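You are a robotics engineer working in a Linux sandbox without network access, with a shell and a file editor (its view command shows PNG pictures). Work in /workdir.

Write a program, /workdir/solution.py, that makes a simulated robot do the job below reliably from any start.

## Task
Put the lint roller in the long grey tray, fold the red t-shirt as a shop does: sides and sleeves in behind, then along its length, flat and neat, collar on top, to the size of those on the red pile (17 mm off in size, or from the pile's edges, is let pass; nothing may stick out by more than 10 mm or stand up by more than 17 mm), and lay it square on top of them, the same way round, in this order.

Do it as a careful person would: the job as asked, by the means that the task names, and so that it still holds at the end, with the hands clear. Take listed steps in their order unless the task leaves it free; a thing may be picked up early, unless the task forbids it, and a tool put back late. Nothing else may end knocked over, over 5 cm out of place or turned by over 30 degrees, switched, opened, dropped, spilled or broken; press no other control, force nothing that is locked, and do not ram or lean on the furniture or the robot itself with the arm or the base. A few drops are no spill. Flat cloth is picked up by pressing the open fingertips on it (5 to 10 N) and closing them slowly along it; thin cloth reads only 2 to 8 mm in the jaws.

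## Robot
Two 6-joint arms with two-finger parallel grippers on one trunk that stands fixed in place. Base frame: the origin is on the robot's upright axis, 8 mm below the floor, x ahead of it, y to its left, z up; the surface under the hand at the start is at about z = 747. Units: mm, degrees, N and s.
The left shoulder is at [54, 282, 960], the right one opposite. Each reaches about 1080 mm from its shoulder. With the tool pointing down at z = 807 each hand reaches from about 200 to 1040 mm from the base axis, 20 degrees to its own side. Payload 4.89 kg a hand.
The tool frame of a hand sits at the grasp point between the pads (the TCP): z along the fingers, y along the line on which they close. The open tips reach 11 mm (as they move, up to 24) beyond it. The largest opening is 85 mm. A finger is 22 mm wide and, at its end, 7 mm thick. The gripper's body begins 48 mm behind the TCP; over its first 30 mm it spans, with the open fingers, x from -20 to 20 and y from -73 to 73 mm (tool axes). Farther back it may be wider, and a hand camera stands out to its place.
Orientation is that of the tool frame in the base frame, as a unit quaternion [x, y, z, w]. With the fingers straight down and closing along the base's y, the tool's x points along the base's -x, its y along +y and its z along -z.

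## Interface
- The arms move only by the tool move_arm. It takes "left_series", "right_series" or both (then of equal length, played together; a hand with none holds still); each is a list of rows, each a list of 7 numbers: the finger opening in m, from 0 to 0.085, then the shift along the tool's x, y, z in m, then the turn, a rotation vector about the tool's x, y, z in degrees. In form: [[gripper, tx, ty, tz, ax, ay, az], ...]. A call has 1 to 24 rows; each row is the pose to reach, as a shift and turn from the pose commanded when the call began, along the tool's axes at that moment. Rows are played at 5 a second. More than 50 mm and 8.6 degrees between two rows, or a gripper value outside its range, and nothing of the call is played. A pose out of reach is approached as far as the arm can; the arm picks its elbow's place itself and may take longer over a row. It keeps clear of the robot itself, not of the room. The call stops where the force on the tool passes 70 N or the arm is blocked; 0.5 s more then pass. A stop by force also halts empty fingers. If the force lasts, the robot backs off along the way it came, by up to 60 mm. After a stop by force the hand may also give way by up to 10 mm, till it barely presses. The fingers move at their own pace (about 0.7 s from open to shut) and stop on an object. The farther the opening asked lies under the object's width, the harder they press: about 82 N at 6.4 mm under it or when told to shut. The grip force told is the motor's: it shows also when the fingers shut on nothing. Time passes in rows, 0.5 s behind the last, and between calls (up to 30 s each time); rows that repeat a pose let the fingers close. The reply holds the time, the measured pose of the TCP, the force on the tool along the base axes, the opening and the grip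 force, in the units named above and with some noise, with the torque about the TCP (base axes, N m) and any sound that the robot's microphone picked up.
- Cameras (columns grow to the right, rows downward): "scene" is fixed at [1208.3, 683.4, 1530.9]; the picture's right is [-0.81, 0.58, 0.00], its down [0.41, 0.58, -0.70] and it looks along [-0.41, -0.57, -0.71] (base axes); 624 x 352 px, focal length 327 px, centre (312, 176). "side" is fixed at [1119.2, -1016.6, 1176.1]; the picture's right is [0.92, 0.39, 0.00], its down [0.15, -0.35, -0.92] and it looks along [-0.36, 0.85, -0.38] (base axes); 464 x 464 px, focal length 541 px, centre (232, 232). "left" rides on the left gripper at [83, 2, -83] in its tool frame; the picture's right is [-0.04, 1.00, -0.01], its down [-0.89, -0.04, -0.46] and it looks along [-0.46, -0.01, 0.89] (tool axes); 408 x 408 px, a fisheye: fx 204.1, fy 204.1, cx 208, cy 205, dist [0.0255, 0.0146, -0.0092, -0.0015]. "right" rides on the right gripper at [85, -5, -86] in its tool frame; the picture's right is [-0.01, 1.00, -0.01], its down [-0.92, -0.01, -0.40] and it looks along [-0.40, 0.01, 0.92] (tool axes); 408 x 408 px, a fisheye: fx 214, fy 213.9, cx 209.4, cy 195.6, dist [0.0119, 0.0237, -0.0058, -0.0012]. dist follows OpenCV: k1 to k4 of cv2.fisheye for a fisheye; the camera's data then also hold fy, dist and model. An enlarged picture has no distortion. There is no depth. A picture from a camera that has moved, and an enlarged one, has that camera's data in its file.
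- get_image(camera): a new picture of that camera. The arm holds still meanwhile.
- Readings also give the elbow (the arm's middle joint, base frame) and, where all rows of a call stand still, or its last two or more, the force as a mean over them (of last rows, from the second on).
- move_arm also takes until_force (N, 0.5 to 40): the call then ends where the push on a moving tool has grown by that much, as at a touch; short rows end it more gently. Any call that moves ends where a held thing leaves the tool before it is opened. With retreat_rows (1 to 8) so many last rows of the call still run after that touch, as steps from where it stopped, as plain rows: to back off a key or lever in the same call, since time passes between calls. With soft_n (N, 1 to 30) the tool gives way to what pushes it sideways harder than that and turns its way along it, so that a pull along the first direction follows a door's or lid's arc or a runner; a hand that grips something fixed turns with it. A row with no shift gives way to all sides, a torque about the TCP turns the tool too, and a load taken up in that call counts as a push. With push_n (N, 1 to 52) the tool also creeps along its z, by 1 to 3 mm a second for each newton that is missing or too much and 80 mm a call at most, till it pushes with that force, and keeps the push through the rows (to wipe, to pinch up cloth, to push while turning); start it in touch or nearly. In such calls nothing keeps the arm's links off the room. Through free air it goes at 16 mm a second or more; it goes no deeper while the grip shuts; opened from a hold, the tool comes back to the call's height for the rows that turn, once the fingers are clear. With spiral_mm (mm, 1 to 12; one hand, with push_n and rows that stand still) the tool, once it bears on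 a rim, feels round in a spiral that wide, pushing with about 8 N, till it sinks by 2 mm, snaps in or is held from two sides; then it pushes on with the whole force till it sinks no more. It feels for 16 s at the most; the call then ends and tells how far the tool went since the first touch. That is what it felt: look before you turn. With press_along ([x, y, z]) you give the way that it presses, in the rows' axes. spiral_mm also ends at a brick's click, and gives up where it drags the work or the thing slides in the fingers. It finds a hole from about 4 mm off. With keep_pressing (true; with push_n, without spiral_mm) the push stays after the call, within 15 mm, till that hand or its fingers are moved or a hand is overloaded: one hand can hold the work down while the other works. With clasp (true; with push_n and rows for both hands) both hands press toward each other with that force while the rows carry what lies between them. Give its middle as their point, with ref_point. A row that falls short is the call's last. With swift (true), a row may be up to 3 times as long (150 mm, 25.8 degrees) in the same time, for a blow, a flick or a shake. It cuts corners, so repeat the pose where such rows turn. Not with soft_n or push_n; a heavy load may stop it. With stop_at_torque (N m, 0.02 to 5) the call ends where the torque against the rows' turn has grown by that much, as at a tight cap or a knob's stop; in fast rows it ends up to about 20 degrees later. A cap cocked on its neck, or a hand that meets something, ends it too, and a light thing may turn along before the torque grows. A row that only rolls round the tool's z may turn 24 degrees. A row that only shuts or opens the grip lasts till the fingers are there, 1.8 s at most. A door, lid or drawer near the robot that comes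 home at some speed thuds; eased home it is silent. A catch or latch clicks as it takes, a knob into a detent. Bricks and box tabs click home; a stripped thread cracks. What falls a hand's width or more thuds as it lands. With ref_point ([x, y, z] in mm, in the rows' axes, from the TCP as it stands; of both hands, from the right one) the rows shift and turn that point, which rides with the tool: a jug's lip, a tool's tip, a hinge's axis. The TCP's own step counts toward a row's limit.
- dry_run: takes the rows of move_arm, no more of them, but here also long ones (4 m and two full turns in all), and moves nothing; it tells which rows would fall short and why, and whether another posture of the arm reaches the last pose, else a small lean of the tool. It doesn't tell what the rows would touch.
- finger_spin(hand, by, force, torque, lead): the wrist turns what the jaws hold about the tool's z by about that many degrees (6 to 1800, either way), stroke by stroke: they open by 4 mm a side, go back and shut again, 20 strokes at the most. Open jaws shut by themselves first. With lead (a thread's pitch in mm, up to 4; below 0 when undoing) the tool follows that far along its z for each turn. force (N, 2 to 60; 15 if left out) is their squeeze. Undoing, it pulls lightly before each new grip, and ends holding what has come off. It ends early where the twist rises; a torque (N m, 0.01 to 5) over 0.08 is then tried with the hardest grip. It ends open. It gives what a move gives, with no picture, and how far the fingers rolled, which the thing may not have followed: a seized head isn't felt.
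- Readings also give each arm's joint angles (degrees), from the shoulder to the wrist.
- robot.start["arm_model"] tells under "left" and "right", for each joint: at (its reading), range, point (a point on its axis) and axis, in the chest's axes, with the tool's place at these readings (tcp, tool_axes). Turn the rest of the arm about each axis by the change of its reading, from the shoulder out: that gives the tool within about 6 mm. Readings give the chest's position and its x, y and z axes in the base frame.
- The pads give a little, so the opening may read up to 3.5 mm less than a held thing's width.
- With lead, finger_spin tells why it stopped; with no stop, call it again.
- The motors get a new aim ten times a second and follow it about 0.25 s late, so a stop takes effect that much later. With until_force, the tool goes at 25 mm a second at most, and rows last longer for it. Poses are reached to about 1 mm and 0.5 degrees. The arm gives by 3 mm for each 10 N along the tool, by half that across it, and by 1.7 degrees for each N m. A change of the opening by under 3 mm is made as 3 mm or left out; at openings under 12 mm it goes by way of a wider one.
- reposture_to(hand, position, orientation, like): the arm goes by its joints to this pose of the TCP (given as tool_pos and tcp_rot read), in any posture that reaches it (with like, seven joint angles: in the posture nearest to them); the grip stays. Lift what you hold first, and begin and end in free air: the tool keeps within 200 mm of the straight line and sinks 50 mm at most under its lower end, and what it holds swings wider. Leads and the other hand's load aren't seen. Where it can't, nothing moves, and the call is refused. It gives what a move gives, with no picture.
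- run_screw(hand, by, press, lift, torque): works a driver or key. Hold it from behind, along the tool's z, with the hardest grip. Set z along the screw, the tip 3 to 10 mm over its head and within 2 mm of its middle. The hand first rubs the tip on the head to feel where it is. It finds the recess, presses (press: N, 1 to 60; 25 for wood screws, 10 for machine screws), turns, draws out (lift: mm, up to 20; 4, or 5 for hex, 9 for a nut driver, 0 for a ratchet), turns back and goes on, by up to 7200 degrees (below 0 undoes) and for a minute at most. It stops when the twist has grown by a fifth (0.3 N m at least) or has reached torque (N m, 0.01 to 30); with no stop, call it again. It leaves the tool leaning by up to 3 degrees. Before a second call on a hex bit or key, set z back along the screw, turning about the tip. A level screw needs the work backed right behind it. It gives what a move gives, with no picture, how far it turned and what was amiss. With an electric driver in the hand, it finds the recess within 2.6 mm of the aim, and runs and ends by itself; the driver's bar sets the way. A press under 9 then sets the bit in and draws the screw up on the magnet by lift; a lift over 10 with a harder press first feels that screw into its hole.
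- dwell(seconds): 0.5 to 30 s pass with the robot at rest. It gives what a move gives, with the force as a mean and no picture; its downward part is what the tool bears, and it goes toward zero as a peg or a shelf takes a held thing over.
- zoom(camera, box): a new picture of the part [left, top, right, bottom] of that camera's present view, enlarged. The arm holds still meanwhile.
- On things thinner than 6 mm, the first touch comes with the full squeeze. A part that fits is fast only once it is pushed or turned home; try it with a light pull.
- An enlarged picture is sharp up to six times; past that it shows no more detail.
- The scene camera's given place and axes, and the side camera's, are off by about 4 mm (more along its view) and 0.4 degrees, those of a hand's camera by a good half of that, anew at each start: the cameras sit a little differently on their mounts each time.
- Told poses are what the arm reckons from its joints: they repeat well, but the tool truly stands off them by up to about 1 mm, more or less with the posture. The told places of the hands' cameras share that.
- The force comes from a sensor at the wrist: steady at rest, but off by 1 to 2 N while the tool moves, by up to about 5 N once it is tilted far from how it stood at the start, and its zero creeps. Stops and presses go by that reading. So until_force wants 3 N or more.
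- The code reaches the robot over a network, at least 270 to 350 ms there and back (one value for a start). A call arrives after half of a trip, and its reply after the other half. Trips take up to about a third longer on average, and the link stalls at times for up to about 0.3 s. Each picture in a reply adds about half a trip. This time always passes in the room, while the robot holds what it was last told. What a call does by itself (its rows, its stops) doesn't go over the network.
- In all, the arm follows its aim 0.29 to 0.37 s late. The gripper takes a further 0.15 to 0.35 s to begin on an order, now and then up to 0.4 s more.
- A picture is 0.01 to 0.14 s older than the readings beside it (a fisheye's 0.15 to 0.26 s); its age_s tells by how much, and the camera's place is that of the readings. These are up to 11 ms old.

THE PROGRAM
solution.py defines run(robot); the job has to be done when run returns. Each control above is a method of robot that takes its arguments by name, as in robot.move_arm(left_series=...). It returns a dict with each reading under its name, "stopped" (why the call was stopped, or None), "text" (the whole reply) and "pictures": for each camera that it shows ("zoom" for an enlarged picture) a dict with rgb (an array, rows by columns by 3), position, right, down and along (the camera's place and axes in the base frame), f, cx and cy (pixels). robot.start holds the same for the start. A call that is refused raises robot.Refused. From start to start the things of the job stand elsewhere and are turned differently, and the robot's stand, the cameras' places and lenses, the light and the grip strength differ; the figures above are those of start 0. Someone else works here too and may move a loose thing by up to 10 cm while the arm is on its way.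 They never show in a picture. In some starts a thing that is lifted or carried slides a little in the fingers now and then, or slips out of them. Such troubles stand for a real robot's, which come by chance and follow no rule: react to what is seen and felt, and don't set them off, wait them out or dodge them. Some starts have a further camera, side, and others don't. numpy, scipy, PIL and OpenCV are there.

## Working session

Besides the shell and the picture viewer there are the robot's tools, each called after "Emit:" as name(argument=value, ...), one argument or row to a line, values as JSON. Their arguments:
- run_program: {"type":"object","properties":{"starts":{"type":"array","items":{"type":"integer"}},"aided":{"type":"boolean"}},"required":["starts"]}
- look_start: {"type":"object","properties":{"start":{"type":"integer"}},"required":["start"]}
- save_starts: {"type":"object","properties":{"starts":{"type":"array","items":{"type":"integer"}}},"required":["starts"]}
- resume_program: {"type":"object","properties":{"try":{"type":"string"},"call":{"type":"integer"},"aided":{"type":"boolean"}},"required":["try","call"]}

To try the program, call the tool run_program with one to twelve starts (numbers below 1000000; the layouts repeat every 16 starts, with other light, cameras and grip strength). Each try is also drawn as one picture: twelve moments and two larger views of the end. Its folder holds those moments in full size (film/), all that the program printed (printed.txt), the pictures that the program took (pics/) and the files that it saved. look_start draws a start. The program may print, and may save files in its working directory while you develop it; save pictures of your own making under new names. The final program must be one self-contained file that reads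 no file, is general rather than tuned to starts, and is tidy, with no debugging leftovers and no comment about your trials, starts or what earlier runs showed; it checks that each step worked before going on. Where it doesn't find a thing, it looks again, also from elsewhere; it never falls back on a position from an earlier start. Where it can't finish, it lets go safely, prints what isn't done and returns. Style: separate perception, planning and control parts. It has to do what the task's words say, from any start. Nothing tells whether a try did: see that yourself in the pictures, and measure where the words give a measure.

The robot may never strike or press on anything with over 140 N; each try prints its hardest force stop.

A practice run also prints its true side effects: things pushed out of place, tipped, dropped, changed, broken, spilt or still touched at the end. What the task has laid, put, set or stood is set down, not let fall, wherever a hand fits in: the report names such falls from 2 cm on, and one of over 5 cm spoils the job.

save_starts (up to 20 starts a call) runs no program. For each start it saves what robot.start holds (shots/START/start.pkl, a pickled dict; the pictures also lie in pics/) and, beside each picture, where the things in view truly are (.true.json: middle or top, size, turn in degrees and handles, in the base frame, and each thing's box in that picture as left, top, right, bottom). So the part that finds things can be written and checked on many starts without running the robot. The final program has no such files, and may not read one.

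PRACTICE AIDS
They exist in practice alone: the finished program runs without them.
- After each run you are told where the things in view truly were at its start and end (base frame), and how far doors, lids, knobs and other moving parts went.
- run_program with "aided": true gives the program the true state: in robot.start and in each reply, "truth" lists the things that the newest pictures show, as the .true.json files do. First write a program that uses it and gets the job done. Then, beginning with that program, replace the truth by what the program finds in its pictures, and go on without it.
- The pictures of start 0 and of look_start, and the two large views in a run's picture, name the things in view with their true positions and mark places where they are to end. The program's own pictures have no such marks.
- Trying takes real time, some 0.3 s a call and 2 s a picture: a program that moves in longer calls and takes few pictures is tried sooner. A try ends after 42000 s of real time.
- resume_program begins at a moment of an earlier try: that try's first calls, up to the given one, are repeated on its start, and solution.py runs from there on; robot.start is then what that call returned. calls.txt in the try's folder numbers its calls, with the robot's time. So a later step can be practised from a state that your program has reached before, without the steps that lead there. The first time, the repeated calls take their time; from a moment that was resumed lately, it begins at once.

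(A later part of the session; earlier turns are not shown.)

```bash
cd /workdir && sed -n 400,800p solution.py
```

```text
# fingertips as (u from the hem, height, tilt).
WAIST_SHARES, WAIST_SLANT, WAIST_OPENING = (0.469, 0.481), {1: -1.7, -1: 0.4}, 75
FOLD_UP = ((236, 45, 0), (302, 124, 8), (360, 183, 15), (388, 189, 15))
FOLD_DOWN = ((340, 166, 15), (280, 155, 15), (210, 138, 15), (150, 95, 20), (120, 45, 32), (107, 17, 40))

# Carrying the folded shirt by its fold: the bite as (into the fold, tilt, opening), then the way of the
# fingertips as (u, height, tilt), up from the middle of the shirt and down to the middle of the pile.
FOLD_BITE = (32, 42, 55)
CARRY_UP = ((-75, 50, 42), (-42, 108, 45), (10, 168, 50), (40, 210, 55))
CARRY_DOWN = ((106, 225, 60), (103, 188, 60), (80, 168, 60), (38, 155, 58), (0, 133, 54), (-47, 88, 48),
              (-77, 42, 43), (-87, 15, 40))
CARRY_OFF = ((-102, 33, 36), (-119, 56, 30), (-119, 110, 25))
CARRY_AIM = {1: (2, 0.7, -0.4), -1: (2, -1.5, -1.5)}    # (u, v, turn), as the side folded first spreads more

# Where the open fingertips pat the shirt flat on the pile, as (u, v), and down to what height.
PATS = ((40, 47), (40, -47), (-25, -47), (-25, 47), (-88, 47), (-88, -47))
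PAT_HEIGHT = 12

SIZE_TOLERANCE, STICK_OUT_TOLERANCE = 17, 10


def tip_reach(grip):
    """How far the fingertips stand beyond the TCP at an opening."""
    return np.sqrt(57.15 ** 2 - (grip / 2 - 6) ** 2) - 33.15


def pointing_down(yaw):
    """Fingers down and closing across the heading `yaw`, the camera behind them."""
    return Rotation.from_euler('z', yaw, degrees=True) * Rotation.from_quat([0, 1, 0, 0])


def leaned(rot, toward, angle):
    """The tool with its fingers swung toward a level direction."""
    return Rotation.from_rotvec(np.cross(toward, UP) * angle, degrees=True) * rot


def tips_at(point, rot, grip=0.0):
    """The pose that has the shut fingertips at a point."""
    return Pose(point - rot.apply([0, 0, tip_reach(0)]), rot, grip)


def tip_depth(rot, grip):
    """How far the lowest corner of the fingertips lies under the TCP."""
    x, y, z = rot.as_matrix()[2]
    return abs(x) * 10 + abs(y) * (grip / 2 + 6) - z * tip_reach(grip)


def resting_at(point, rot, grip):
    """The pose that has the open fingers about a point, their lowest corner at its height."""
    return Pose(np.array([*tips_at(point, rot).tcp[:2], point[2] + tip_depth(rot, grip)]), rot, grip)


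def hand_for(place):
    return 'left' if place.y > 0 else 'right'


def wrist_of(pose):
    return pose.tcp - pose.rot.apply([0, 0, WRIST_BEHIND])


def forearm_end(hand, pose):
    """The inner end of the joint between forearm and wrist; its axis runs along v."""
    wrist = wrist_of(pose) - ARM_BASE[hand]
    aside = np.degrees(np.arcsin(min(1, WRIST_ASIDE / np.hypot(*wrist[:2]))))
    plane = Frame(0, 0, 0, heading(wrist) + SIDE[hand] * aside)
    link = np.cross(pose.rot.apply([0, 0, 1]), plane.v)
    return Frame(*wrist_of(pose) - WRIST_LINK * link / np.linalg.norm(link), plane.yaw)


def reaches(hand, pose):
    end = forearm_end(hand, pose)
    return np.hypot(end.local(ARM_BASE[hand])[0], end.z - ARM_BASE[hand][2]) < FULL_STRETCH


def headroom(hand, pose, pile):
    """How far the joint at the end of the forearm stays from the pile, whose frame lies on its top."""
    length, radius = HOUSING
    end = forearm_end(hand, pose)
    u, v = pile.frame.local(end.at(0, SIDE[hand] * np.linspace(0, length, 8)))
    over = abs(v) < pile.width / 2 + 25
    gaps = np.hypot(np.clip(abs(u[over]) - pile.length / 2, 0, None), max(0, end.z - pile.frame.z))
    return gaps.min(initial=np.inf) - radius


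def elbow_room(near, near_pose, far_pose):
    """How much room one wrist has to spare from the other arm, which reaches past it."""
    far = OTHER[near]
    end = forearm_end(far, far_pose).moved(0, SIDE[far] * WRIST_ASIDE)
    span = end.at() - ARM_BASE[far]
    stretch = np.linalg.norm(span)
    rise = np.arccos(min(1, (UPPER_ARM ** 2 + stretch ** 2 - FOREARM ** 2) / (2 * UPPER_ARM * stretch)))
    elbow = ARM_BASE[far] + Rotation.from_rotvec(-rise * end.v).apply(span) * UPPER_ARM / stretch
    parts = {'elbow': np.linspace(elbow, elbow - SIDE[far] * WRIST_ASIDE * end.v, 8),
             'forearm': np.linspace(elbow, end.at(), 16),
             'wrist': [wrist_of(far_pose)]}
    wrist = np.linspace(forearm_end(near, near_pose).at(), wrist_of(near_pose), 5)
    return min(cdist(wrist, points).min() - ARM_CLEARANCES[part] for part, points in parts.items())


def leaning_to_reach(hand, point, rot, toward, most=40):
    """Shut fingertips at a point, leaning toward a direction as little as the arm's length allows."""
    for angle in range(0, most + 1, 2):
        pose = tips_at(point, leaned(rot, toward, angle))
        if reaches(hand, pose):
            return pose
    raise Trouble(f'the {hand} hand cannot reach {np.round(point)}')


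def within_reach(hand, pose):
    """A pose, drawn toward the arm's base as far as it must be to be reached."""
    homeward = Frame(0, 0, 0, heading(ARM_BASE[hand] - pose.tcp)).u
    while not reaches(hand, pose):
        pose = pose.shifted(5 * homeward)
    return pose


def viewpoint(hand, frame, height):
    """The hand with its camera at a height over a place, or as near to there as it reaches."""
    return within_reach(hand, Pose(frame.at(CAMERA_OFFSET, 0, height - CAMERA_OFFSET), pointing_down(frame.yaw), OPEN))


def parked(hand, table):
    return Pose(np.array([470.0, 540.0 * SIDE[hand], table + 290]), pointing_down(0), OPEN)


def roll_pose(hand, hold, height, grip=0.0):
    """The fingers on both sides of a roll that lies along `hold`, leaning across it if they must."""
    point = hold.at(height=height)
    outward = hold.v * np.copysign(1, (point - ARM_BASE[hand]) @ hold.v)
    return leaning_to_reach(hand, point, pointing_down(hold.yaw), outward, 20)._replace(grip=grip)


def can_take(hand, hold, height=70):
    try:
        return bool(roll_pose(hand, hold, height))
    except Trouble:
        return False


def lies_in(roller, tray):
    u, v = tray.frame.local([roller.frame.at(end * roller.length / 2) for end in (-1, 1)])
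    return abs(u).max() < tray.length / 2 and abs(v).max() < tray.width / 2 - 12


def relay_place(shirt, hand, ahead):
    """Where `hand` lays the roller for the other one: on the bare table beside the shirt's body."""
    place = shirt.frame.moved(120 - CUT_MIDDLE + ahead, 225 * SIDE[hand])
    while not can_take(OTHER[hand], place.moved(15, 15 * SIDE[hand])):
        place = place._replace(y=place.y - 5 * SIDE[hand])
    return place


def pinch_points(shirt):
    """The side of the shirt that lies flat, and the two places to pinch on its fold line with their u."""
    def disorder(side):
        return min(np.mean(np.clip(fit_cut(size * cut_outline(side), shirt.outline, rough, (15, 8, 4))[1] - 3, 0, 10))
                   for size in np.arange(0.955, 1.05, 0.015))

    rough = shirt.frame.moved(-CUT_MIDDLE)
    side = 1 if disorder(1) < disorder(-1) + 0.15 else -1
    cut = cut_outline(side)
    hem = fit_cut(cut, shirt.outline, rough, (15, 8, 4))[0]
    corner = fit_cut(cut[(cut[:, 0] < 200) & (abs(cut[:, 1]) > 105)], shirt.outline, hem, (10, 4))[0]
    sleeve = fit_cut(cut[cut[:, 0] > 160], shirt.outline, hem, (6, 4))[0]
    hem_upturned = cKDTree(shirt.outline).query(corner.at(0, 60 * side)[:2])[0] > 9
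    (hem_u, hem_v), (shoulder_u, shoulder_v) = HEM_SWEEP[0], SHOULDER_SWEEP[0]
    return side, [(Frame(*part.at(u, side * v), hem.yaw), u) for part, u, v in
                  ((corner, hem_u + UPTURNED_HEM * hem_upturned, hem_v), (sleeve, shoulder_u, shoulder_v))]


def sweep(hand, pinch, u, ways, strip, side, lean):
    """One hand's pinch, lift, way out, way back and way off the cloth for the side folds."""
    def pose(frame, along, across, height, tilt):
        rot = leaned(leaned(pointing_down(frame.yaw), frame.u, lean), -side * frame.v, tilt)
        return leaning_to_reach(hand, frame.at(along, side * across, height), rot, -SIDE[hand] * frame.v,
                                20 if height > 120 else 0)

    start = resting_at(pinch.at(), pose(pinch, 0, 0, 55, 0).rot, 30)
    lift = [pose(pinch, 0, -5, 40, 0), pose(pinch, 0, -20, 150, 0), pose(strip, u, 75, 310, 0)]
    out, back, off = ([pose(strip, u, *step) for step in way] for way in (*ways, SWEEP_OFF))
    return start, lift + out[:1], out[1:], back, off


def strip_places(hem, pile):
    """Frames for the strip's hem clear of the pile; first those in front of the robot, turned like the pile."""
    def awkwardness(place):
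        return abs(place.at(200)[1] - 20) + 4 * abs(place.yaw - pile.frame.yaw) + 0.3 * (place.yaw - hem.yaw) ** 2

    places = [hem.moved(0, shift, turn) for shift in range(-120, 181, 20) for turn in STRIP_TURNS]
    clear = [place for place in places if abs(place.at(200)[1] - pile.frame.y) > PILE_CLEARANCE]
    return sorted(clear, key=awkwardness)[:30]


def side_fold_plans(side, pinches, pile):
    """Frames for the strip, each with the hands' sweeps; first those in which the hands lean the least."""
    hem = pinches[0][0].moved(-pinches[0][1], -side * HEM_SWEEP[0][1])
    for far_lean, near_lean, strip, far in itertools.product(FAR_LEANS, NEAR_LEANS, strip_places(hem, pile), SIDE):
        near = OTHER[far]
        try:
            plans = {far: sweep(far, *pinches[1], SHOULDER_SWEEP[1:], strip, side, far_lean),
                     near: sweep(near, *pinches[0], HEM_SWEEP[1:], strip, side, near_lean)}
        except Trouble:
            continue
        ways = whole_ways(plans)
        if (all(elbow_room(near, *poses) > 0 for poses in zip(ways[near], ways[far]))
                and all(headroom(hand, pose, pile) > 10 for hand, way in ways.items() for pose in way)):
            yield strip, plans


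def abreast(hand, frame, lean, tilt):
    """The tool closing along a frame, its camera outward and its fingers swung inward and ahead."""
    side = SIDE[hand]
    return leaned(leaned(pointing_down(frame.yaw - 90 * side), -side * frame.v, lean), frame.u, tilt)


def by_limpness(values, strip, packet=None):
    """A setting between its values for stiff and for limp cloth, which comes out of each fold wider."""
    width = (strip.width + packet.widths.max()) / 2 if packet else strip.width
    return np.interp(width / strip.length, STRIP_SHAPES, values)


def flap_hold(strip):
    """How far from the strip's middle line the hands hold it."""
    return np.clip(strip.width - FLAP_HOLD, 34, 58)


def ways_abreast(frame, spread, leans, steps, most_tilt=80):
    """Both hands' ways side by side, and by how much they had to tilt on and then stay back to reach."""
    ways, shortfall = {hand: [] for hand in SIDE}, 0
    for u, height, tilt in steps:
        for more in range(0, 200, 2):
            back = max(0, tilt + more - most_tilt)
            poses = {hand: tips_at(frame.at(u - back, side * spread, height),
                                   abreast(hand, frame, leans[hand], tilt + more - back))
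                     for hand, side in SIDE.items()}
            if all(reaches(*reach) for reach in poses.items()):
                break
        shortfall = max(shortfall, more)
        for hand, pose in poses.items():
            ways[hand].append(pose)
    return ways, shortfall


def plan_length_fold(strip, last_side):
    """The hands' pinches at the strip's waist, and their ways up and down."""
    lower_half = by_limpness(WAIST_SHARES, strip) * strip.length
    waist = strip.frame.moved(lower_half - strip.length / 2, 0, WAIST_SLANT[last_side])
    spread, twist = flap_hold(strip), by_limpness(FLAP_TWISTS, strip)
    leans = dict.fromkeys(SIDE, ABREAST_LEAN + twist)
    pinches = {hand: resting_at(waist.at(0, side * spread, 1), abreast(hand, waist, ABREAST_LEAN, 0), WAIST_OPENING)
               for hand, side in SIDE.items()}
    return pinches, *(ways_abreast(waist.moved(-lower_half), spread, leans, steps)[0] for steps in (FOLD_UP, FOLD_DOWN))


def carry_plans(strip, packet, pile, last_side):
    """The hands' bites on the shirt's fold and their ways up, over, down and off, ending ever more upright."""
    depth, bite_tilt, opening = FOLD_BITE
    spread, twist = flap_hold(strip), by_limpness(FLAP_TWISTS, strip, packet)
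    aim = pile.frame.moved(*CARRY_AIM[last_side])
    leans, far = dict.fromkeys(SIDE, ABREAST_LEAN + twist), OTHER[hand_for(aim)]
    while leans[far] < 38 and ways_abreast(aim, spread, leans, CARRY_DOWN)[1] > 10:
        leans[far] += 2
    bites = {hand: resting_at(packet.frame.at(depth - packet.length / 2, side * spread, 0.5),
                              abreast(hand, packet.frame, leans[hand] - twist, bite_tilt), opening)
             for hand, side in SIDE.items()}
    top = (CARRY_UP[-1][0], aim.z - packet.frame.z + CARRY_DOWN[0][1], CARRY_DOWN[0][2])
    up = ways_abreast(packet.frame, spread, leans, (*CARRY_UP, top))[0]
    for less in range(0, 41, 5):
        legs = ([(u, height, tilt - less * np.clip((40 - u) / 120, 0, 1)) for u, height, tilt in steps]
                for steps in (CARRY_DOWN[:1], CARRY_DOWN[1:], CARRY_OFF))
        yield bites, up, *(ways_abreast(aim, spread, leans, steps)[0] for steps in legs)


def plan_pats(pile):
    """Rows that press the open fingertips lightly on the shirt, place by place."""
    presses = [resting_at(pile.frame.at(u, v, PAT_HEIGHT), pointing_down(pile.frame.yaw), 45) for u, v in PATS]
    rows = []
    for press, following in zip(presses, presses[1:] + presses[-1:]):
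        rows += [press.shifted(rise * UP) for rise in (42, 18, 0, 0.5, 38)]
        rows.append(press.shifted((following.tcp - press.tcp) / 2 + 44 * UP))
    return rows


def faults_of(stack, pile):
    """What keeps the shirt on the pile from passing."""
    ahead, aside = pile.frame.local(stack.frame.at())
    swing = abs(np.sin(np.radians(stack.frame.yaw - pile.frame.yaw))) * stack.length / 2
    longer, wider = abs(stack.length - pile.length), abs(stack.width - pile.width)
    faults = {'it differs from the others in size': max(longer, wider) > SIZE_TOLERANCE,
              'it does not lie square': max(abs(ahead) + longer / 2, abs(aside) + swing + wider / 2) > SIZE_TOLERANCE,
              'a part of it sticks out': stack.sticks_out > STICK_OUT_TOLERANCE}
    return [fault for fault, found in faults.items() if found]


def stage(plans, index):
    return {hand: plan[index] for hand, plan in plans.items()}


def whole_ways(plans):
    return {hand: [start, *itertools.chain(*legs)] for hand, (start, *legs) in plans.items()}


# ----------------------------------------------------------------------------------------------
# Control
# ----------------------------------------------------------------------------------------------

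class Arms:
    """Moves the hands through poses in the base frame, and keeps their latest readings."""
    ROWS_PER_SECOND, MOST_ROWS, TURN_RATE = 5, 23, 39.0

    def __init__(self, robot):
        self.robot = robot
        self.reading = robot.start
        self.grip = {hand: min(OPEN, self.gap(hand)) for hand in SIDE}

    def pose(self, hand):
        return Pose(np.array(self.reading[f'{hand}_tool_pos'], float),
                    Rotation.from_quat(self.reading[f'{hand}_tcp_rot']), self.grip[hand])

    def gap(self, hand):
        return self.reading[f'{hand}_finger_gap']

    def holds(self, hand):
        return self.grip[hand] == 0 and self.gap(hand) > 0.8

    def push(self, hand):
        return self.reading[f'{hand}_ft_force'][2]

    def series(self, rows):
        """Each hand's poses as shifts and turns from where it is."""
        series = {}
        for hand, poses in rows.items():
            tcp, rot, _ = self.pose(hand)
            series[f'{hand}_series'] = [[pose.grip / 1000, *(rot.inv().apply(pose.tcp - tcp) / 1000).tolist(),
                                         *(rot.inv() * pose.rot).as_rotvec(degrees=True).tolist()] for pose in poses]
        return series

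    def could_follow(self, ways):
        return 'short' not in self.robot.dry_run(**self.series(ways))['text']

    def play(self, rows, **options):
        """Plays each hand's poses as rows; tells whether a touch that was asked for ended them."""
        count = len(next(iter(rows.values())))
        for part in np.array_split(np.arange(count), -(-count // self.MOST_ROWS)):
            poses = {hand: rows[hand][max(0, part[0] - 1):part[-1] + 1] for hand in rows}
            self.reading = self.robot.move_arm(**self.series(poses), **options)
            self.grip.update({hand: poses[hand][-1].grip for hand in poses})
            stopped = self.reading['stopped']
            if stopped and 'left the tool' in stopped:
                raise Slipped('what the hand held slipped out')
            if stopped and 'until_force' in options:
                return True
            if stopped:
                raise Trouble(f'the arm was stopped: {stopped}')
            if any(np.linalg.norm(self.pose(hand).tcp - poses[hand][-1].tcp) > 15 for hand in poses):
                raise FellShort('a hand fell short of its way')
        return False

    def follow(self, ways, speed=225.0, **options):
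        """Moves the hands together, at an even pace, through equally many poses each."""
        ways = {hand: [self.pose(hand), *way] for hand, way in ways.items()}
        legs = np.max([[max(np.linalg.norm(b.tcp - a.tcp) / speed,
                            np.degrees((a.rot.inv() * b.rot).magnitude()) / self.TURN_RATE, 1e-3)
                        for a, b in zip(way, way[1:])] for way in ways.values()], 0)
        times = np.r_[0, np.cumsum(legs)]
        ticks = np.linspace(0, times[-1], int(np.ceil(times[-1] * self.ROWS_PER_SECOND)) + 1)[1:]
        rows = {}
        for hand, way in ways.items():
            tcps = np.stack([np.interp(ticks, times, axis) for axis in np.array([pose.tcp for pose in way]).T], 1)
            rots = Slerp(times, Rotation.concatenate([pose.rot for pose in way]))(ticks)
            rows[hand] = [Pose(tcps[i], rots[i], way[leg].grip) for i, leg in enumerate(np.searchsorted(times, ticks))]
        return self.play(rows, **options)

    def travel(self, goals, clear):
        """Takes empty hands to their goals, keeping the TCP above the height `clear` on the way."""
        def raised(hand, pose):
            return within_reach(hand, pose.shifted((clear - pose.tcp[2]) * UP)) if pose.tcp[2] < clear else pose

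        ways = {}
        for hand, goal in goals.items():
            start, end = raised(hand, self.pose(hand)), raised(hand, goal)
            turns = [(pose.rot * pointing_down(0).inv()).as_rotvec() for pose in (start, end)]
            halfway = Pose((start.tcp + end.tcp) / 2, Rotation.from_rotvec(np.mean(turns, 0)) * pointing_down(0),
                           goal.grip)
            ways[hand] = [start, halfway, end, goal]
        try:
            self.follow(ways)
        except FellShort:
            if len(goals) == 1:
                raise
            for hand in sorted(goals, key=lambda hand: -SIDE[hand] * goals[hand].tcp[1]):
                self.travel({hand: goals[hand]}, clear)

    def feel_down(self, hand, depth):
        """Lowers a hand till it touches; gives its fingertips' height, or None if it met nothing."""
        touched = self.follow({hand: [self.pose(hand).shifted(-depth * UP)]}, 22, until_force=4)
        tcp, rot, _ = self.pose(hand)
        return tcp[2] - tip_depth(rot, self.gap(hand)) if touched else None

    def set_grip(self, hand, grip):
        self.grip[hand] = grip
```

```bash
cd /workdir && sed -n 800,1151p solution.py
```

```text
        self.grip[hand] = grip
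        self.reading = self.robot.move_arm(**{f'{hand}_series': [[grip / 1000, 0, 0, 0, 0, 0, 0]] * 2})

    def pinch(self, poses, press):
        """Presses the open fingertips on cloth and shuts them; gives the gaps that remain."""
        self.follow({hand: [pose.shifted(12 * UP)] for hand, pose in poses.items()})
        unloaded = {hand: self.push(hand) for hand in poses}
        poses = {hand: pose.shifted(-press * UP) for hand, pose in poses.items()}
        self.play({hand: [pose.shifted(up * UP) for up in (6.5, 2.5, 0.7, 0)] for hand, pose in poses.items()})
        for _ in range(3):
            missing = {hand: 5 - (self.push(hand) - unloaded[hand]) for hand in poses}
            if all(-5 < force < 2.5 for force in missing.values()):
                break
            poses = {hand: pose.shifted(-0.3 * missing[hand] * UP) for hand, pose in poses.items()}
            self.play({hand: [pose] for hand, pose in poses.items()})
        self.play({hand: [self.pose(hand).shifted(up * UP, 0) for up in (0.5, 1.0, 1.5)] for hand in poses})
        return {hand: self.gap(hand) for hand in poses}

    def bite(self, poses, ahead):
        """Slides the lower fingers under a fold and shuts the hands; gives the gaps that remain."""
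        self.follow({hand: [pose.shifted(12 * UP - 25 * ahead), pose.shifted(-25 * ahead), pose]
                     for hand, pose in poses.items()}, 60)
        self.play({hand: [pose.shifted(step * ahead, 0) for step in (0.5, 1.0, 1.5)] for hand, pose in poses.items()})
        return {hand: self.gap(hand) for hand in poses}

    def let_go(self, hands, opening, retreat=(5, 15, 35, 60)):
        """Opens the fingers a little and draws them back along themselves."""
        self.play({hand: [self.pose(hand).shifted(self.pose(hand).rot.apply([0, 0, -back]), opening)
                          for back in (0.6, 1.2, 1.8, 2.4, *retreat)] for hand in hands})


class Eyes:
    """Finds things with the cameras, moving the hands to where they see them well."""
    WORK = Frame(770, 0, 747)
    STATIONS = ((690, 330), (600, 150), (720, 470), (520, 380))

    def __init__(self, robot, arms):
        self.robot, self.arms = robot, arms
        self.table = self.WORK.z

    def picture(self, camera):
        return self.robot.get_image(camera=camera)['pictures'][camera]

    def close_view(self, hand, frame, radius):
        """What the hand's camera shows about a place, enlarged where that adds detail."""
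        camera = self.picture(hand)
        size = np.array(camera['rgb'].shape[1::-1])
        corners = project(camera, frame.at(radius * np.array([1, 1, -1, -1, 1, -1, 0, 0]),
                                           radius * np.array([1, -1, 1, -1, 0, 0, 1, -1])))
        low, high = np.clip(corners.min(0), 0, size), np.clip(corners.max(0), 0, size)
        if 20 < min(high - low) and max(high - low) < 0.65 * size[0]:
            camera = self.robot.zoom(camera=hand, box=[int(edge) for edge in (*low, *high)])['pictures']['zoom']
        return TopView(camera, frame, radius, radius)

    def move_over(self, places, height):
        """Brings the cameras of some hands over places; a hand without a place stands aside."""
        goals = {hand: viewpoint(hand, Frame(*places[hand][:2], self.table), height) if hand in places
                 else parked(hand, self.table) for hand in SIDE}
        self.arms.travel(goals, self.table + 150)

    def survey(self, station):
        self.move_over({hand: (station[0], side * station[1]) for hand, side in SIDE.items()}, 440)
        return [self.picture(hand) for hand in SIDE]

    def spot(self, finder, level, cameras):
        """Roughly where a thing is on the whole table, or None."""
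        found = [finder(TopView(camera, self.WORK._replace(z=self.table + level), 380, 690, 2.0)) for camera in cameras]
        ranked = [(not thing.whole, thing.frame.distance(camera['position']), thing.frame)
                  for thing, camera in zip(found, cameras) if thing]
        return min(ranked)[2] if ranked else None

    def hints(self, finder, level, last_seen):
        """Places to look for a thing at: where it was last, then where other views show it."""
        yield last_seen
        for station in self.STATIONS:
            yield self.spot(finder, level, self.survey(station))
        yield self.spot(finder, level, [self.picture('scene')])

    def locate(self, name, finder, last_seen, level, radius, height, viewer=None):
        """A thing measured from right above, its outline taken to lie `level` over the table.

        The hands' cameras look ahead, so each further look is taken from farther back.
        """
        for place in self.hints(finder, level, last_seen):
            for setback in (0.14, 0.26, 0.38) if place else ():
                hand = viewer or hand_for(place)
                self.move_over({hand: (place.x - setback * radius, place.y)}, height)
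                thing = finder(self.close_view(hand, Frame(place.x, place.y, self.table + level), radius))
                if thing and thing.whole and thing.frame.distance(place) < 50:
                    return at_level(thing, self.table)
                place = thing.frame if thing else self.spot(finder, level, [self.picture(hand)])
                if place is None:
                    break
        raise Trouble(f'the {name} was not found')


class Job:
    """The steps of the task, each checked before the next begins."""

    def __init__(self, robot):
        self.arms = Arms(robot)
        self.eyes = Eyes(robot, self.arms)
        self.seen = {}
        self.table_felt = False
        self.shirt = self.pile = self.last_side = self.strip = self.packet = None
        # For each thing: its finder, its outline's level, the radius to view and the camera's height.
        self.things = {
            'lint roller': (find_roller, 24, 170, 300),
            'tray': (find_tray, 22, 185, 340),
            'shirt': (find_shirt, 3, 330, 440),
            'pile': (lambda view: find_folded(view, (180, 300), TABLE_RIGHT), 52, 160, 390),
            'strip': (lambda view: find_folded(view, (370, 490), self.seen['strip']), 8, 290, 420),
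            'folded shirt': (lambda view: find_folded(view, (170, 310), self.seen['folded shirt']), 20, 165, 340),
            'stack': (lambda view: find_folded(view, (170, 330), self.pile.frame), 76, 160, 400),
        }

    @property
    def table(self):
        return self.eyes.table

    def locate(self, name, viewer=None):
        finder, *view = self.things[name]
        thing = self.eyes.locate(name, finder, self.seen.get(name), *view, viewer)
        self.seen[name] = thing.frame
        return thing

    def look_around(self):
        cameras = self.eyes.survey(Eyes.STATIONS[0])
        self.eyes.table = table_height(*cameras, Eyes.WORK)
        for name in ('lint roller', 'tray', 'shirt', 'pile'):
            self.seen[name] = self.eyes.spot(*self.things[name][:2], cameras)
        self.shirt = self.locate('shirt')

    # The lint roller

    def stow_roller(self):
        """Puts the roller in the tray; where the tray's hand cannot reach it, the other one brings it nearer."""
        self.look_around()
        tray, tray_stays, roller = self.locate('tray'), False, None
        for _ in range(12):
            before, roller = roller, self.locate('lint roller')
            roller_stays = before is not None and roller.frame.distance(before.frame) < 8
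            if roller.frame.distance(tray.frame) < tray.length / 2 and lies_in(roller, self.locate('tray')):
                return
            tray_hand = hand_for(tray.frame)
            turn = 180 * (abs(wrap(roller.frame.yaw - 10 * SIDE[tray_hand])) > 90)
            hold = roller.frame.moved(ROLL_BALANCE * roller.length, 0, turn)
            ahead = -hold.local(roller.frame.at())[0]
            hand = tray_hand if can_take(tray_hand, hold) else OTHER[tray_hand]
            try:
                if not self.pick_roller(hand, roller, hold, roller_stays):
                    continue
                if hand != tray_hand:
                    self.lay_roller(hand, relay_place(self.shirt, hand, ahead))
                    continue
                if self.roller_to_tray(hand, hold, tray, ahead, tray_stays):
                    continue
            except Slipped:
                self.seen['lint roller'] = Frame(*self.arms.pose(hand).tcp)
                self.arms.set_grip(hand, 60)
            former, tray = tray, self.locate('tray')
            tray_stays = tray.frame.distance(former.frame) < 8
        raise Trouble('the lint roller would not go into the tray')

    def pick_roller(self, hand, roller, hold, roller_stays):
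        """Takes the roller where it balances and lifts it; tells whether the hand has it."""
        arms = self.arms
        arms.travel({hand: roll_pose(hand, hold, 70, OPEN), OTHER[hand]: parked(OTHER[hand], self.table)},
                    self.table + 94)
        if not (roller_stays or roller_lies_at(self.eyes.picture(hand), at_level(roller, self.table + 26))):
            return False
        arms.follow({hand: [roll_pose(hand, hold, 52, 68)]}, 80)
        support = arms.feel_down(hand, 80)
        arms.follow({hand: [arms.pose(hand).shifted(9 * UP)]})
        arms.set_grip(hand, 0)
        held = 30 < arms.gap(hand) < 58
        if held and support is not None and not self.table_felt:
            self.eyes.table, self.table_felt = support, True
        if held:
            self.carry_roller(hand, [arms.pose(hand).shifted(CARRY_HEIGHT * UP)], 100)
        else:
            arms.set_grip(hand, 68)
            arms.follow({hand: [arms.pose(hand).shifted(60 * UP)]})
        return held

    def carry_roller(self, hand, way, speed=180):
        try:
            self.arms.follow({hand: way}, speed)
        finally:
            if self.arms.gap(hand) < 10:
                raise Slipped('the lint roller slipped out')

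    def lay_roller(self, hand, place):
        """Sets the held roller down at a place by touch, and lets go of it."""
        place = place._replace(z=self.table)
        self.carry_roller(hand, [roll_pose(hand, place, 5 + CARRY_HEIGHT)])
        for _ in range(2):
            touch = self.arms.feel_down(hand, CARRY_HEIGHT + 10)
            if touch is None or touch < self.table + 18:
                break
        self.arms.set_grip(hand, max(40, self.arms.gap(hand)) + 15)
        self.arms.follow({hand: [self.arms.pose(hand).shifted(60 * UP)]}, 150)
        self.seen['lint roller'] = place

    def roller_to_tray(self, hand, origin, tray, ahead, tray_stays):
        """Brings the roller in past the pile; takes it back to `origin` if the tray has been moved."""
        place = tray.frame.moved(ahead)._replace(z=self.table)
        gate = Frame(min(place.x, 900), place.y - 280 * SIDE[hand], self.table, place.yaw)
        halfway = Frame(*(origin.at() + gate.at()) / 2)
        way = [within_reach(hand, tips_at(frame.at(height=5 + CARRY_HEIGHT), pointing_down(frame.yaw)))
               for frame in (halfway, gate) if (origin.y - gate.y) * SIDE[hand] < 0]
        self.carry_roller(hand, way + [roll_pose(hand, place, 5 + CARRY_HEIGHT)])
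        arrived = tray_stays or tray_lies_at(self.eyes.picture(hand), at_level(tray, self.table + 22))
        if way and not arrived:
            self.carry_roller(hand, way[::-1])
        self.lay_roller(hand, place if arrived else origin)
        return arrived

    # The shirt

    def take_cloth(self, poses, least_gap, press):
        """Pinches cloth with both hands, pressing deeper each time that one gets too little."""
        for attempt in range(3):
            self.arms.travel({hand: pose.shifted(50 * UP) for hand, pose in poses.items()}, self.table + 70)
            if min(self.arms.pinch(poses, press + attempt).values()) > least_gap:
                return
            self.arms.let_go(poses, poses['left'].grip)
        raise Trouble('the fingers did not get hold of the cloth')

    def carry_cloth(self, ways, speed):
        self.arms.follow(ways, speed)
        if not all(self.arms.holds(hand) for hand in ways):
            raise Slipped('the cloth slipped out of the fingers')

    def leave_cloth(self, ways, opening, speed):
        self.arms.let_go(ways, opening, ())
        self.arms.follow({hand: [pose._replace(grip=opening) for pose in way] for hand, way in ways.items()}, speed)

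    def measure_pile(self):
        """Finds the pile, and the height of its top by touch."""
        pile = self.locate('pile')
        hand = hand_for(pile.frame)
        self.arms.travel({hand: tips_at(pile.frame.at(height=85), pointing_down(0), 40)}, self.table + 110)
        top = self.arms.feel_down(hand, 70)
        if top is None:
            raise Trouble('the top of the pile was not felt')
        self.pile = at_level(pile, top)

    def measure_packet(self):
        """Finds the folded shirt with the camera that also sees the pile, so that its errors cancel."""
        self.packet = self.locate('folded shirt', hand_for(self.pile.frame))

    def fold_sides(self):
        """Lifts the shirt by one fold line and lays it down to and fro, so that both sides end behind."""
        self.measure_pile()
        self.last_side, pinches = pinch_points(at_level(self.locate('shirt'), self.table + 2))
        self.stand_clear()
        for place, plans in side_fold_plans(self.last_side, pinches, self.pile):
            if self.arms.could_follow(whole_ways(plans)):
                break
        else:
            raise Trouble('the shirt lies out of reach')
        self.take_cloth(stage(plans, 0), 1.5, 0.5)
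        for index, speed in ((1, 220), (2, 150), (3, 110)):
            self.carry_cloth(stage(plans, index), speed)
        self.leave_cloth(stage(plans, 4), 22, 100)
        self.seen['strip'] = place.moved(220)
        self.strip = self.locate('strip')
        if abs(self.strip.width - self.pile.width) > 30 or self.strip.sticks_out > 30:
            raise Trouble('the sides did not end behind the shirt')

    def fold_length(self):
        """Lifts the strip by its waist and lays it down toward the robot, the hem's half underneath."""
        pinches, up, down = plan_length_fold(at_level(self.strip, self.table + 2), self.last_side)
        self.take_cloth(pinches, 3.5, 1)
        self.carry_cloth(up, 150)
        self.carry_cloth(down, 130)
        self.arms.let_go(SIDE, 30)
        self.seen['folded shirt'] = self.strip.frame.moved(-35)
        self.measure_packet()
        if abs(self.packet.length - self.pile.length) > 35:
            raise Trouble('the fold did not come out at the middle')

    def bite_fold(self):
        """Takes the folded shirt by its fold; gives the ways that bring it to the pile."""
        for _ in range(3):
            self.pile = at_level(self.locate('pile'), self.pile.frame.z)
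            self.stand_clear()
            for bites, up, over, down, off in carry_plans(self.strip, self.packet, self.pile, self.last_side):
                spare = {hand: [pose.shifted(-SPARE_ROOM * self.pile.frame.u) for pose in (down[hand][-1], *off[hand])]
                         for hand in SIDE}
                if self.arms.could_follow({hand: [bites[hand], *up[hand], *over[hand], *down[hand], *spare[hand]]
                                           for hand in SIDE}):
                    break
            else:
                raise Trouble('the pile lies out of reach')
            ahead = self.packet.frame.u
            self.arms.travel({hand: bites[hand].shifted(45 * UP - 25 * ahead) for hand in SIDE}, self.table + 150)
            if min(self.arms.bite(bites, ahead).values()) > 2.5:
                return up, over, down, off
            self.arms.let_go(SIDE, 40)
            self.measure_packet()
        raise Trouble('the fingers did not get hold of the fold')

    def stack(self):
        """Lays the folded shirt on the pile, collar first, and pats it flat."""
        *ways, off = self.bite_fold()
        for way, speed in zip(ways, (150, 180, 120)):
            self.carry_cloth(way, speed)
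        self.leave_cloth(off, 30, 80)
        hand, pats = hand_for(self.pile.frame), plan_pats(self.pile)
        self.arms.travel({OTHER[hand]: parked(OTHER[hand], self.table)}, self.table + 170)
        self.arms.travel({hand: pats[0]}, self.table + 170)
        self.arms.play({hand: pats})
        self.seen['stack'] = self.pile.frame
        faults = faults_of(self.locate('stack'), self.pile)
        if faults:
            raise Trouble(f'the shirt lies on the pile, but {" and ".join(faults)}')

    def stand_clear(self):
        self.eyes.move_over({}, 0)

    def give_up(self):
        """Sets down what the hands still hold, lets go of it and stands clear."""
        holding = [hand for hand in SIDE if self.arms.holds(hand)]
        if holding:
            drop = min(self.arms.pose(hand).tcp[2] for hand in holding) - self.table - 30
            ways = {hand: [self.arms.pose(hand).shifted(-drop * UP)] for hand in holding}
            with contextlib.suppress(Trouble):
                self.arms.follow(ways, 25, until_force=5)
            with contextlib.suppress(Trouble):
                self.arms.let_go(holding, min(OPEN, 22 + max(map(self.arms.gap, holding))))
        with contextlib.suppress(Trouble):
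            self.stand_clear()


def run(robot):
    job = Job(robot)
    steps = [('put the lint roller in the tray', job.stow_roller),
             ('fold the sides in', job.fold_sides),
             ('fold the shirt along its length', job.fold_length),
             ('lay it square on the pile', job.stack),
             ('take the hands clear', job.stand_clear)]
    for number, (_, step) in enumerate(steps):
        try:
            step()
        except (Trouble, robot.Refused) as trouble:
            print(f'Stopped: {trouble}. Not done: {"; ".join(name for name, _ in steps[number:])}.')
            with contextlib.suppress(robot.Refused):
                job.give_up()
            return
    print('Done: the lint roller is in the tray and the folded shirt is on the pile.')
```

View /workdir/dev/a.png

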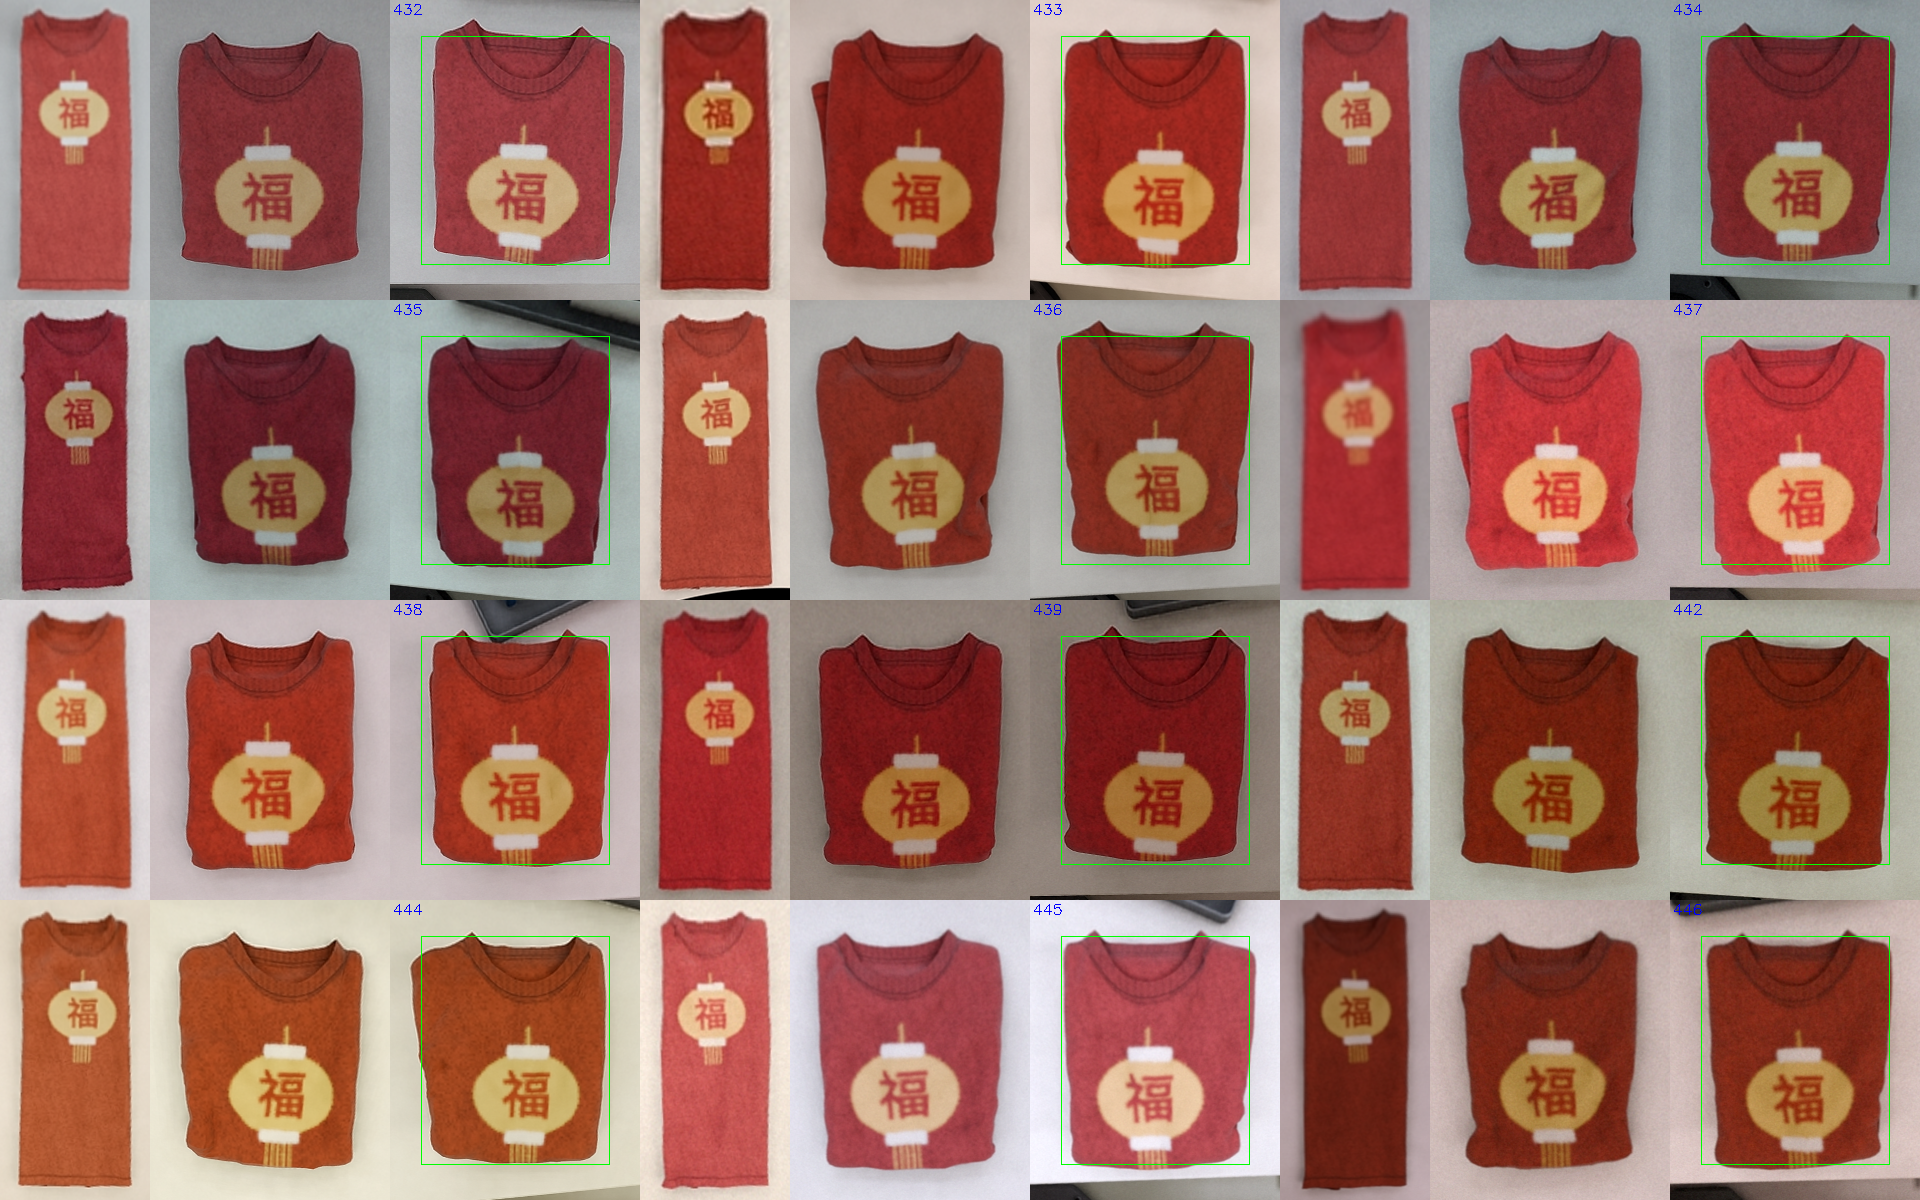

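```bash
cd /workdir; for n in 435 437 445; do echo == $n; grep -n -i -E "left the tool|slip|thud|stopp" runs/032_start$n/calls.txt | head; done; head -30 runs/032_start435/calls.txt; ls runs/032_start435
```

```text
== 435
== 437
== 445
1 2.0 s move_arm
2 2.3 s get_image
3 2.9 s get_image
4 10.5 s move_arm
5 10.8 s get_image
6 15.8 s move_arm
7 16.1 s get_image
8 20.9 s move_arm
9 21.2 s get_image
10 24.0 s move_arm
11 24.4 s get_image
12 26.5 s move_arm
13 30.8 s move_arm
14 31.9 s move_arm
15 34.4 s move_arm
16 36.0 s move_arm
17 37.9 s move_arm
18 41.6 s move_arm
19 43.7 s move_arm
20 45.0 s move_arm
21 46.8 s move_arm
22 47.1 s get_image
23 53.2 s move_arm
24 53.5 s get_image
25 56.5 s move_arm
26 60.4 s move_arm
27 61.5 s move_arm
28 63.6 s move_arm
29 65.2 s move_arm
30 69.0 s move_arm
calls.txt
film
film.png
pics
printed.txt
solution.py
```

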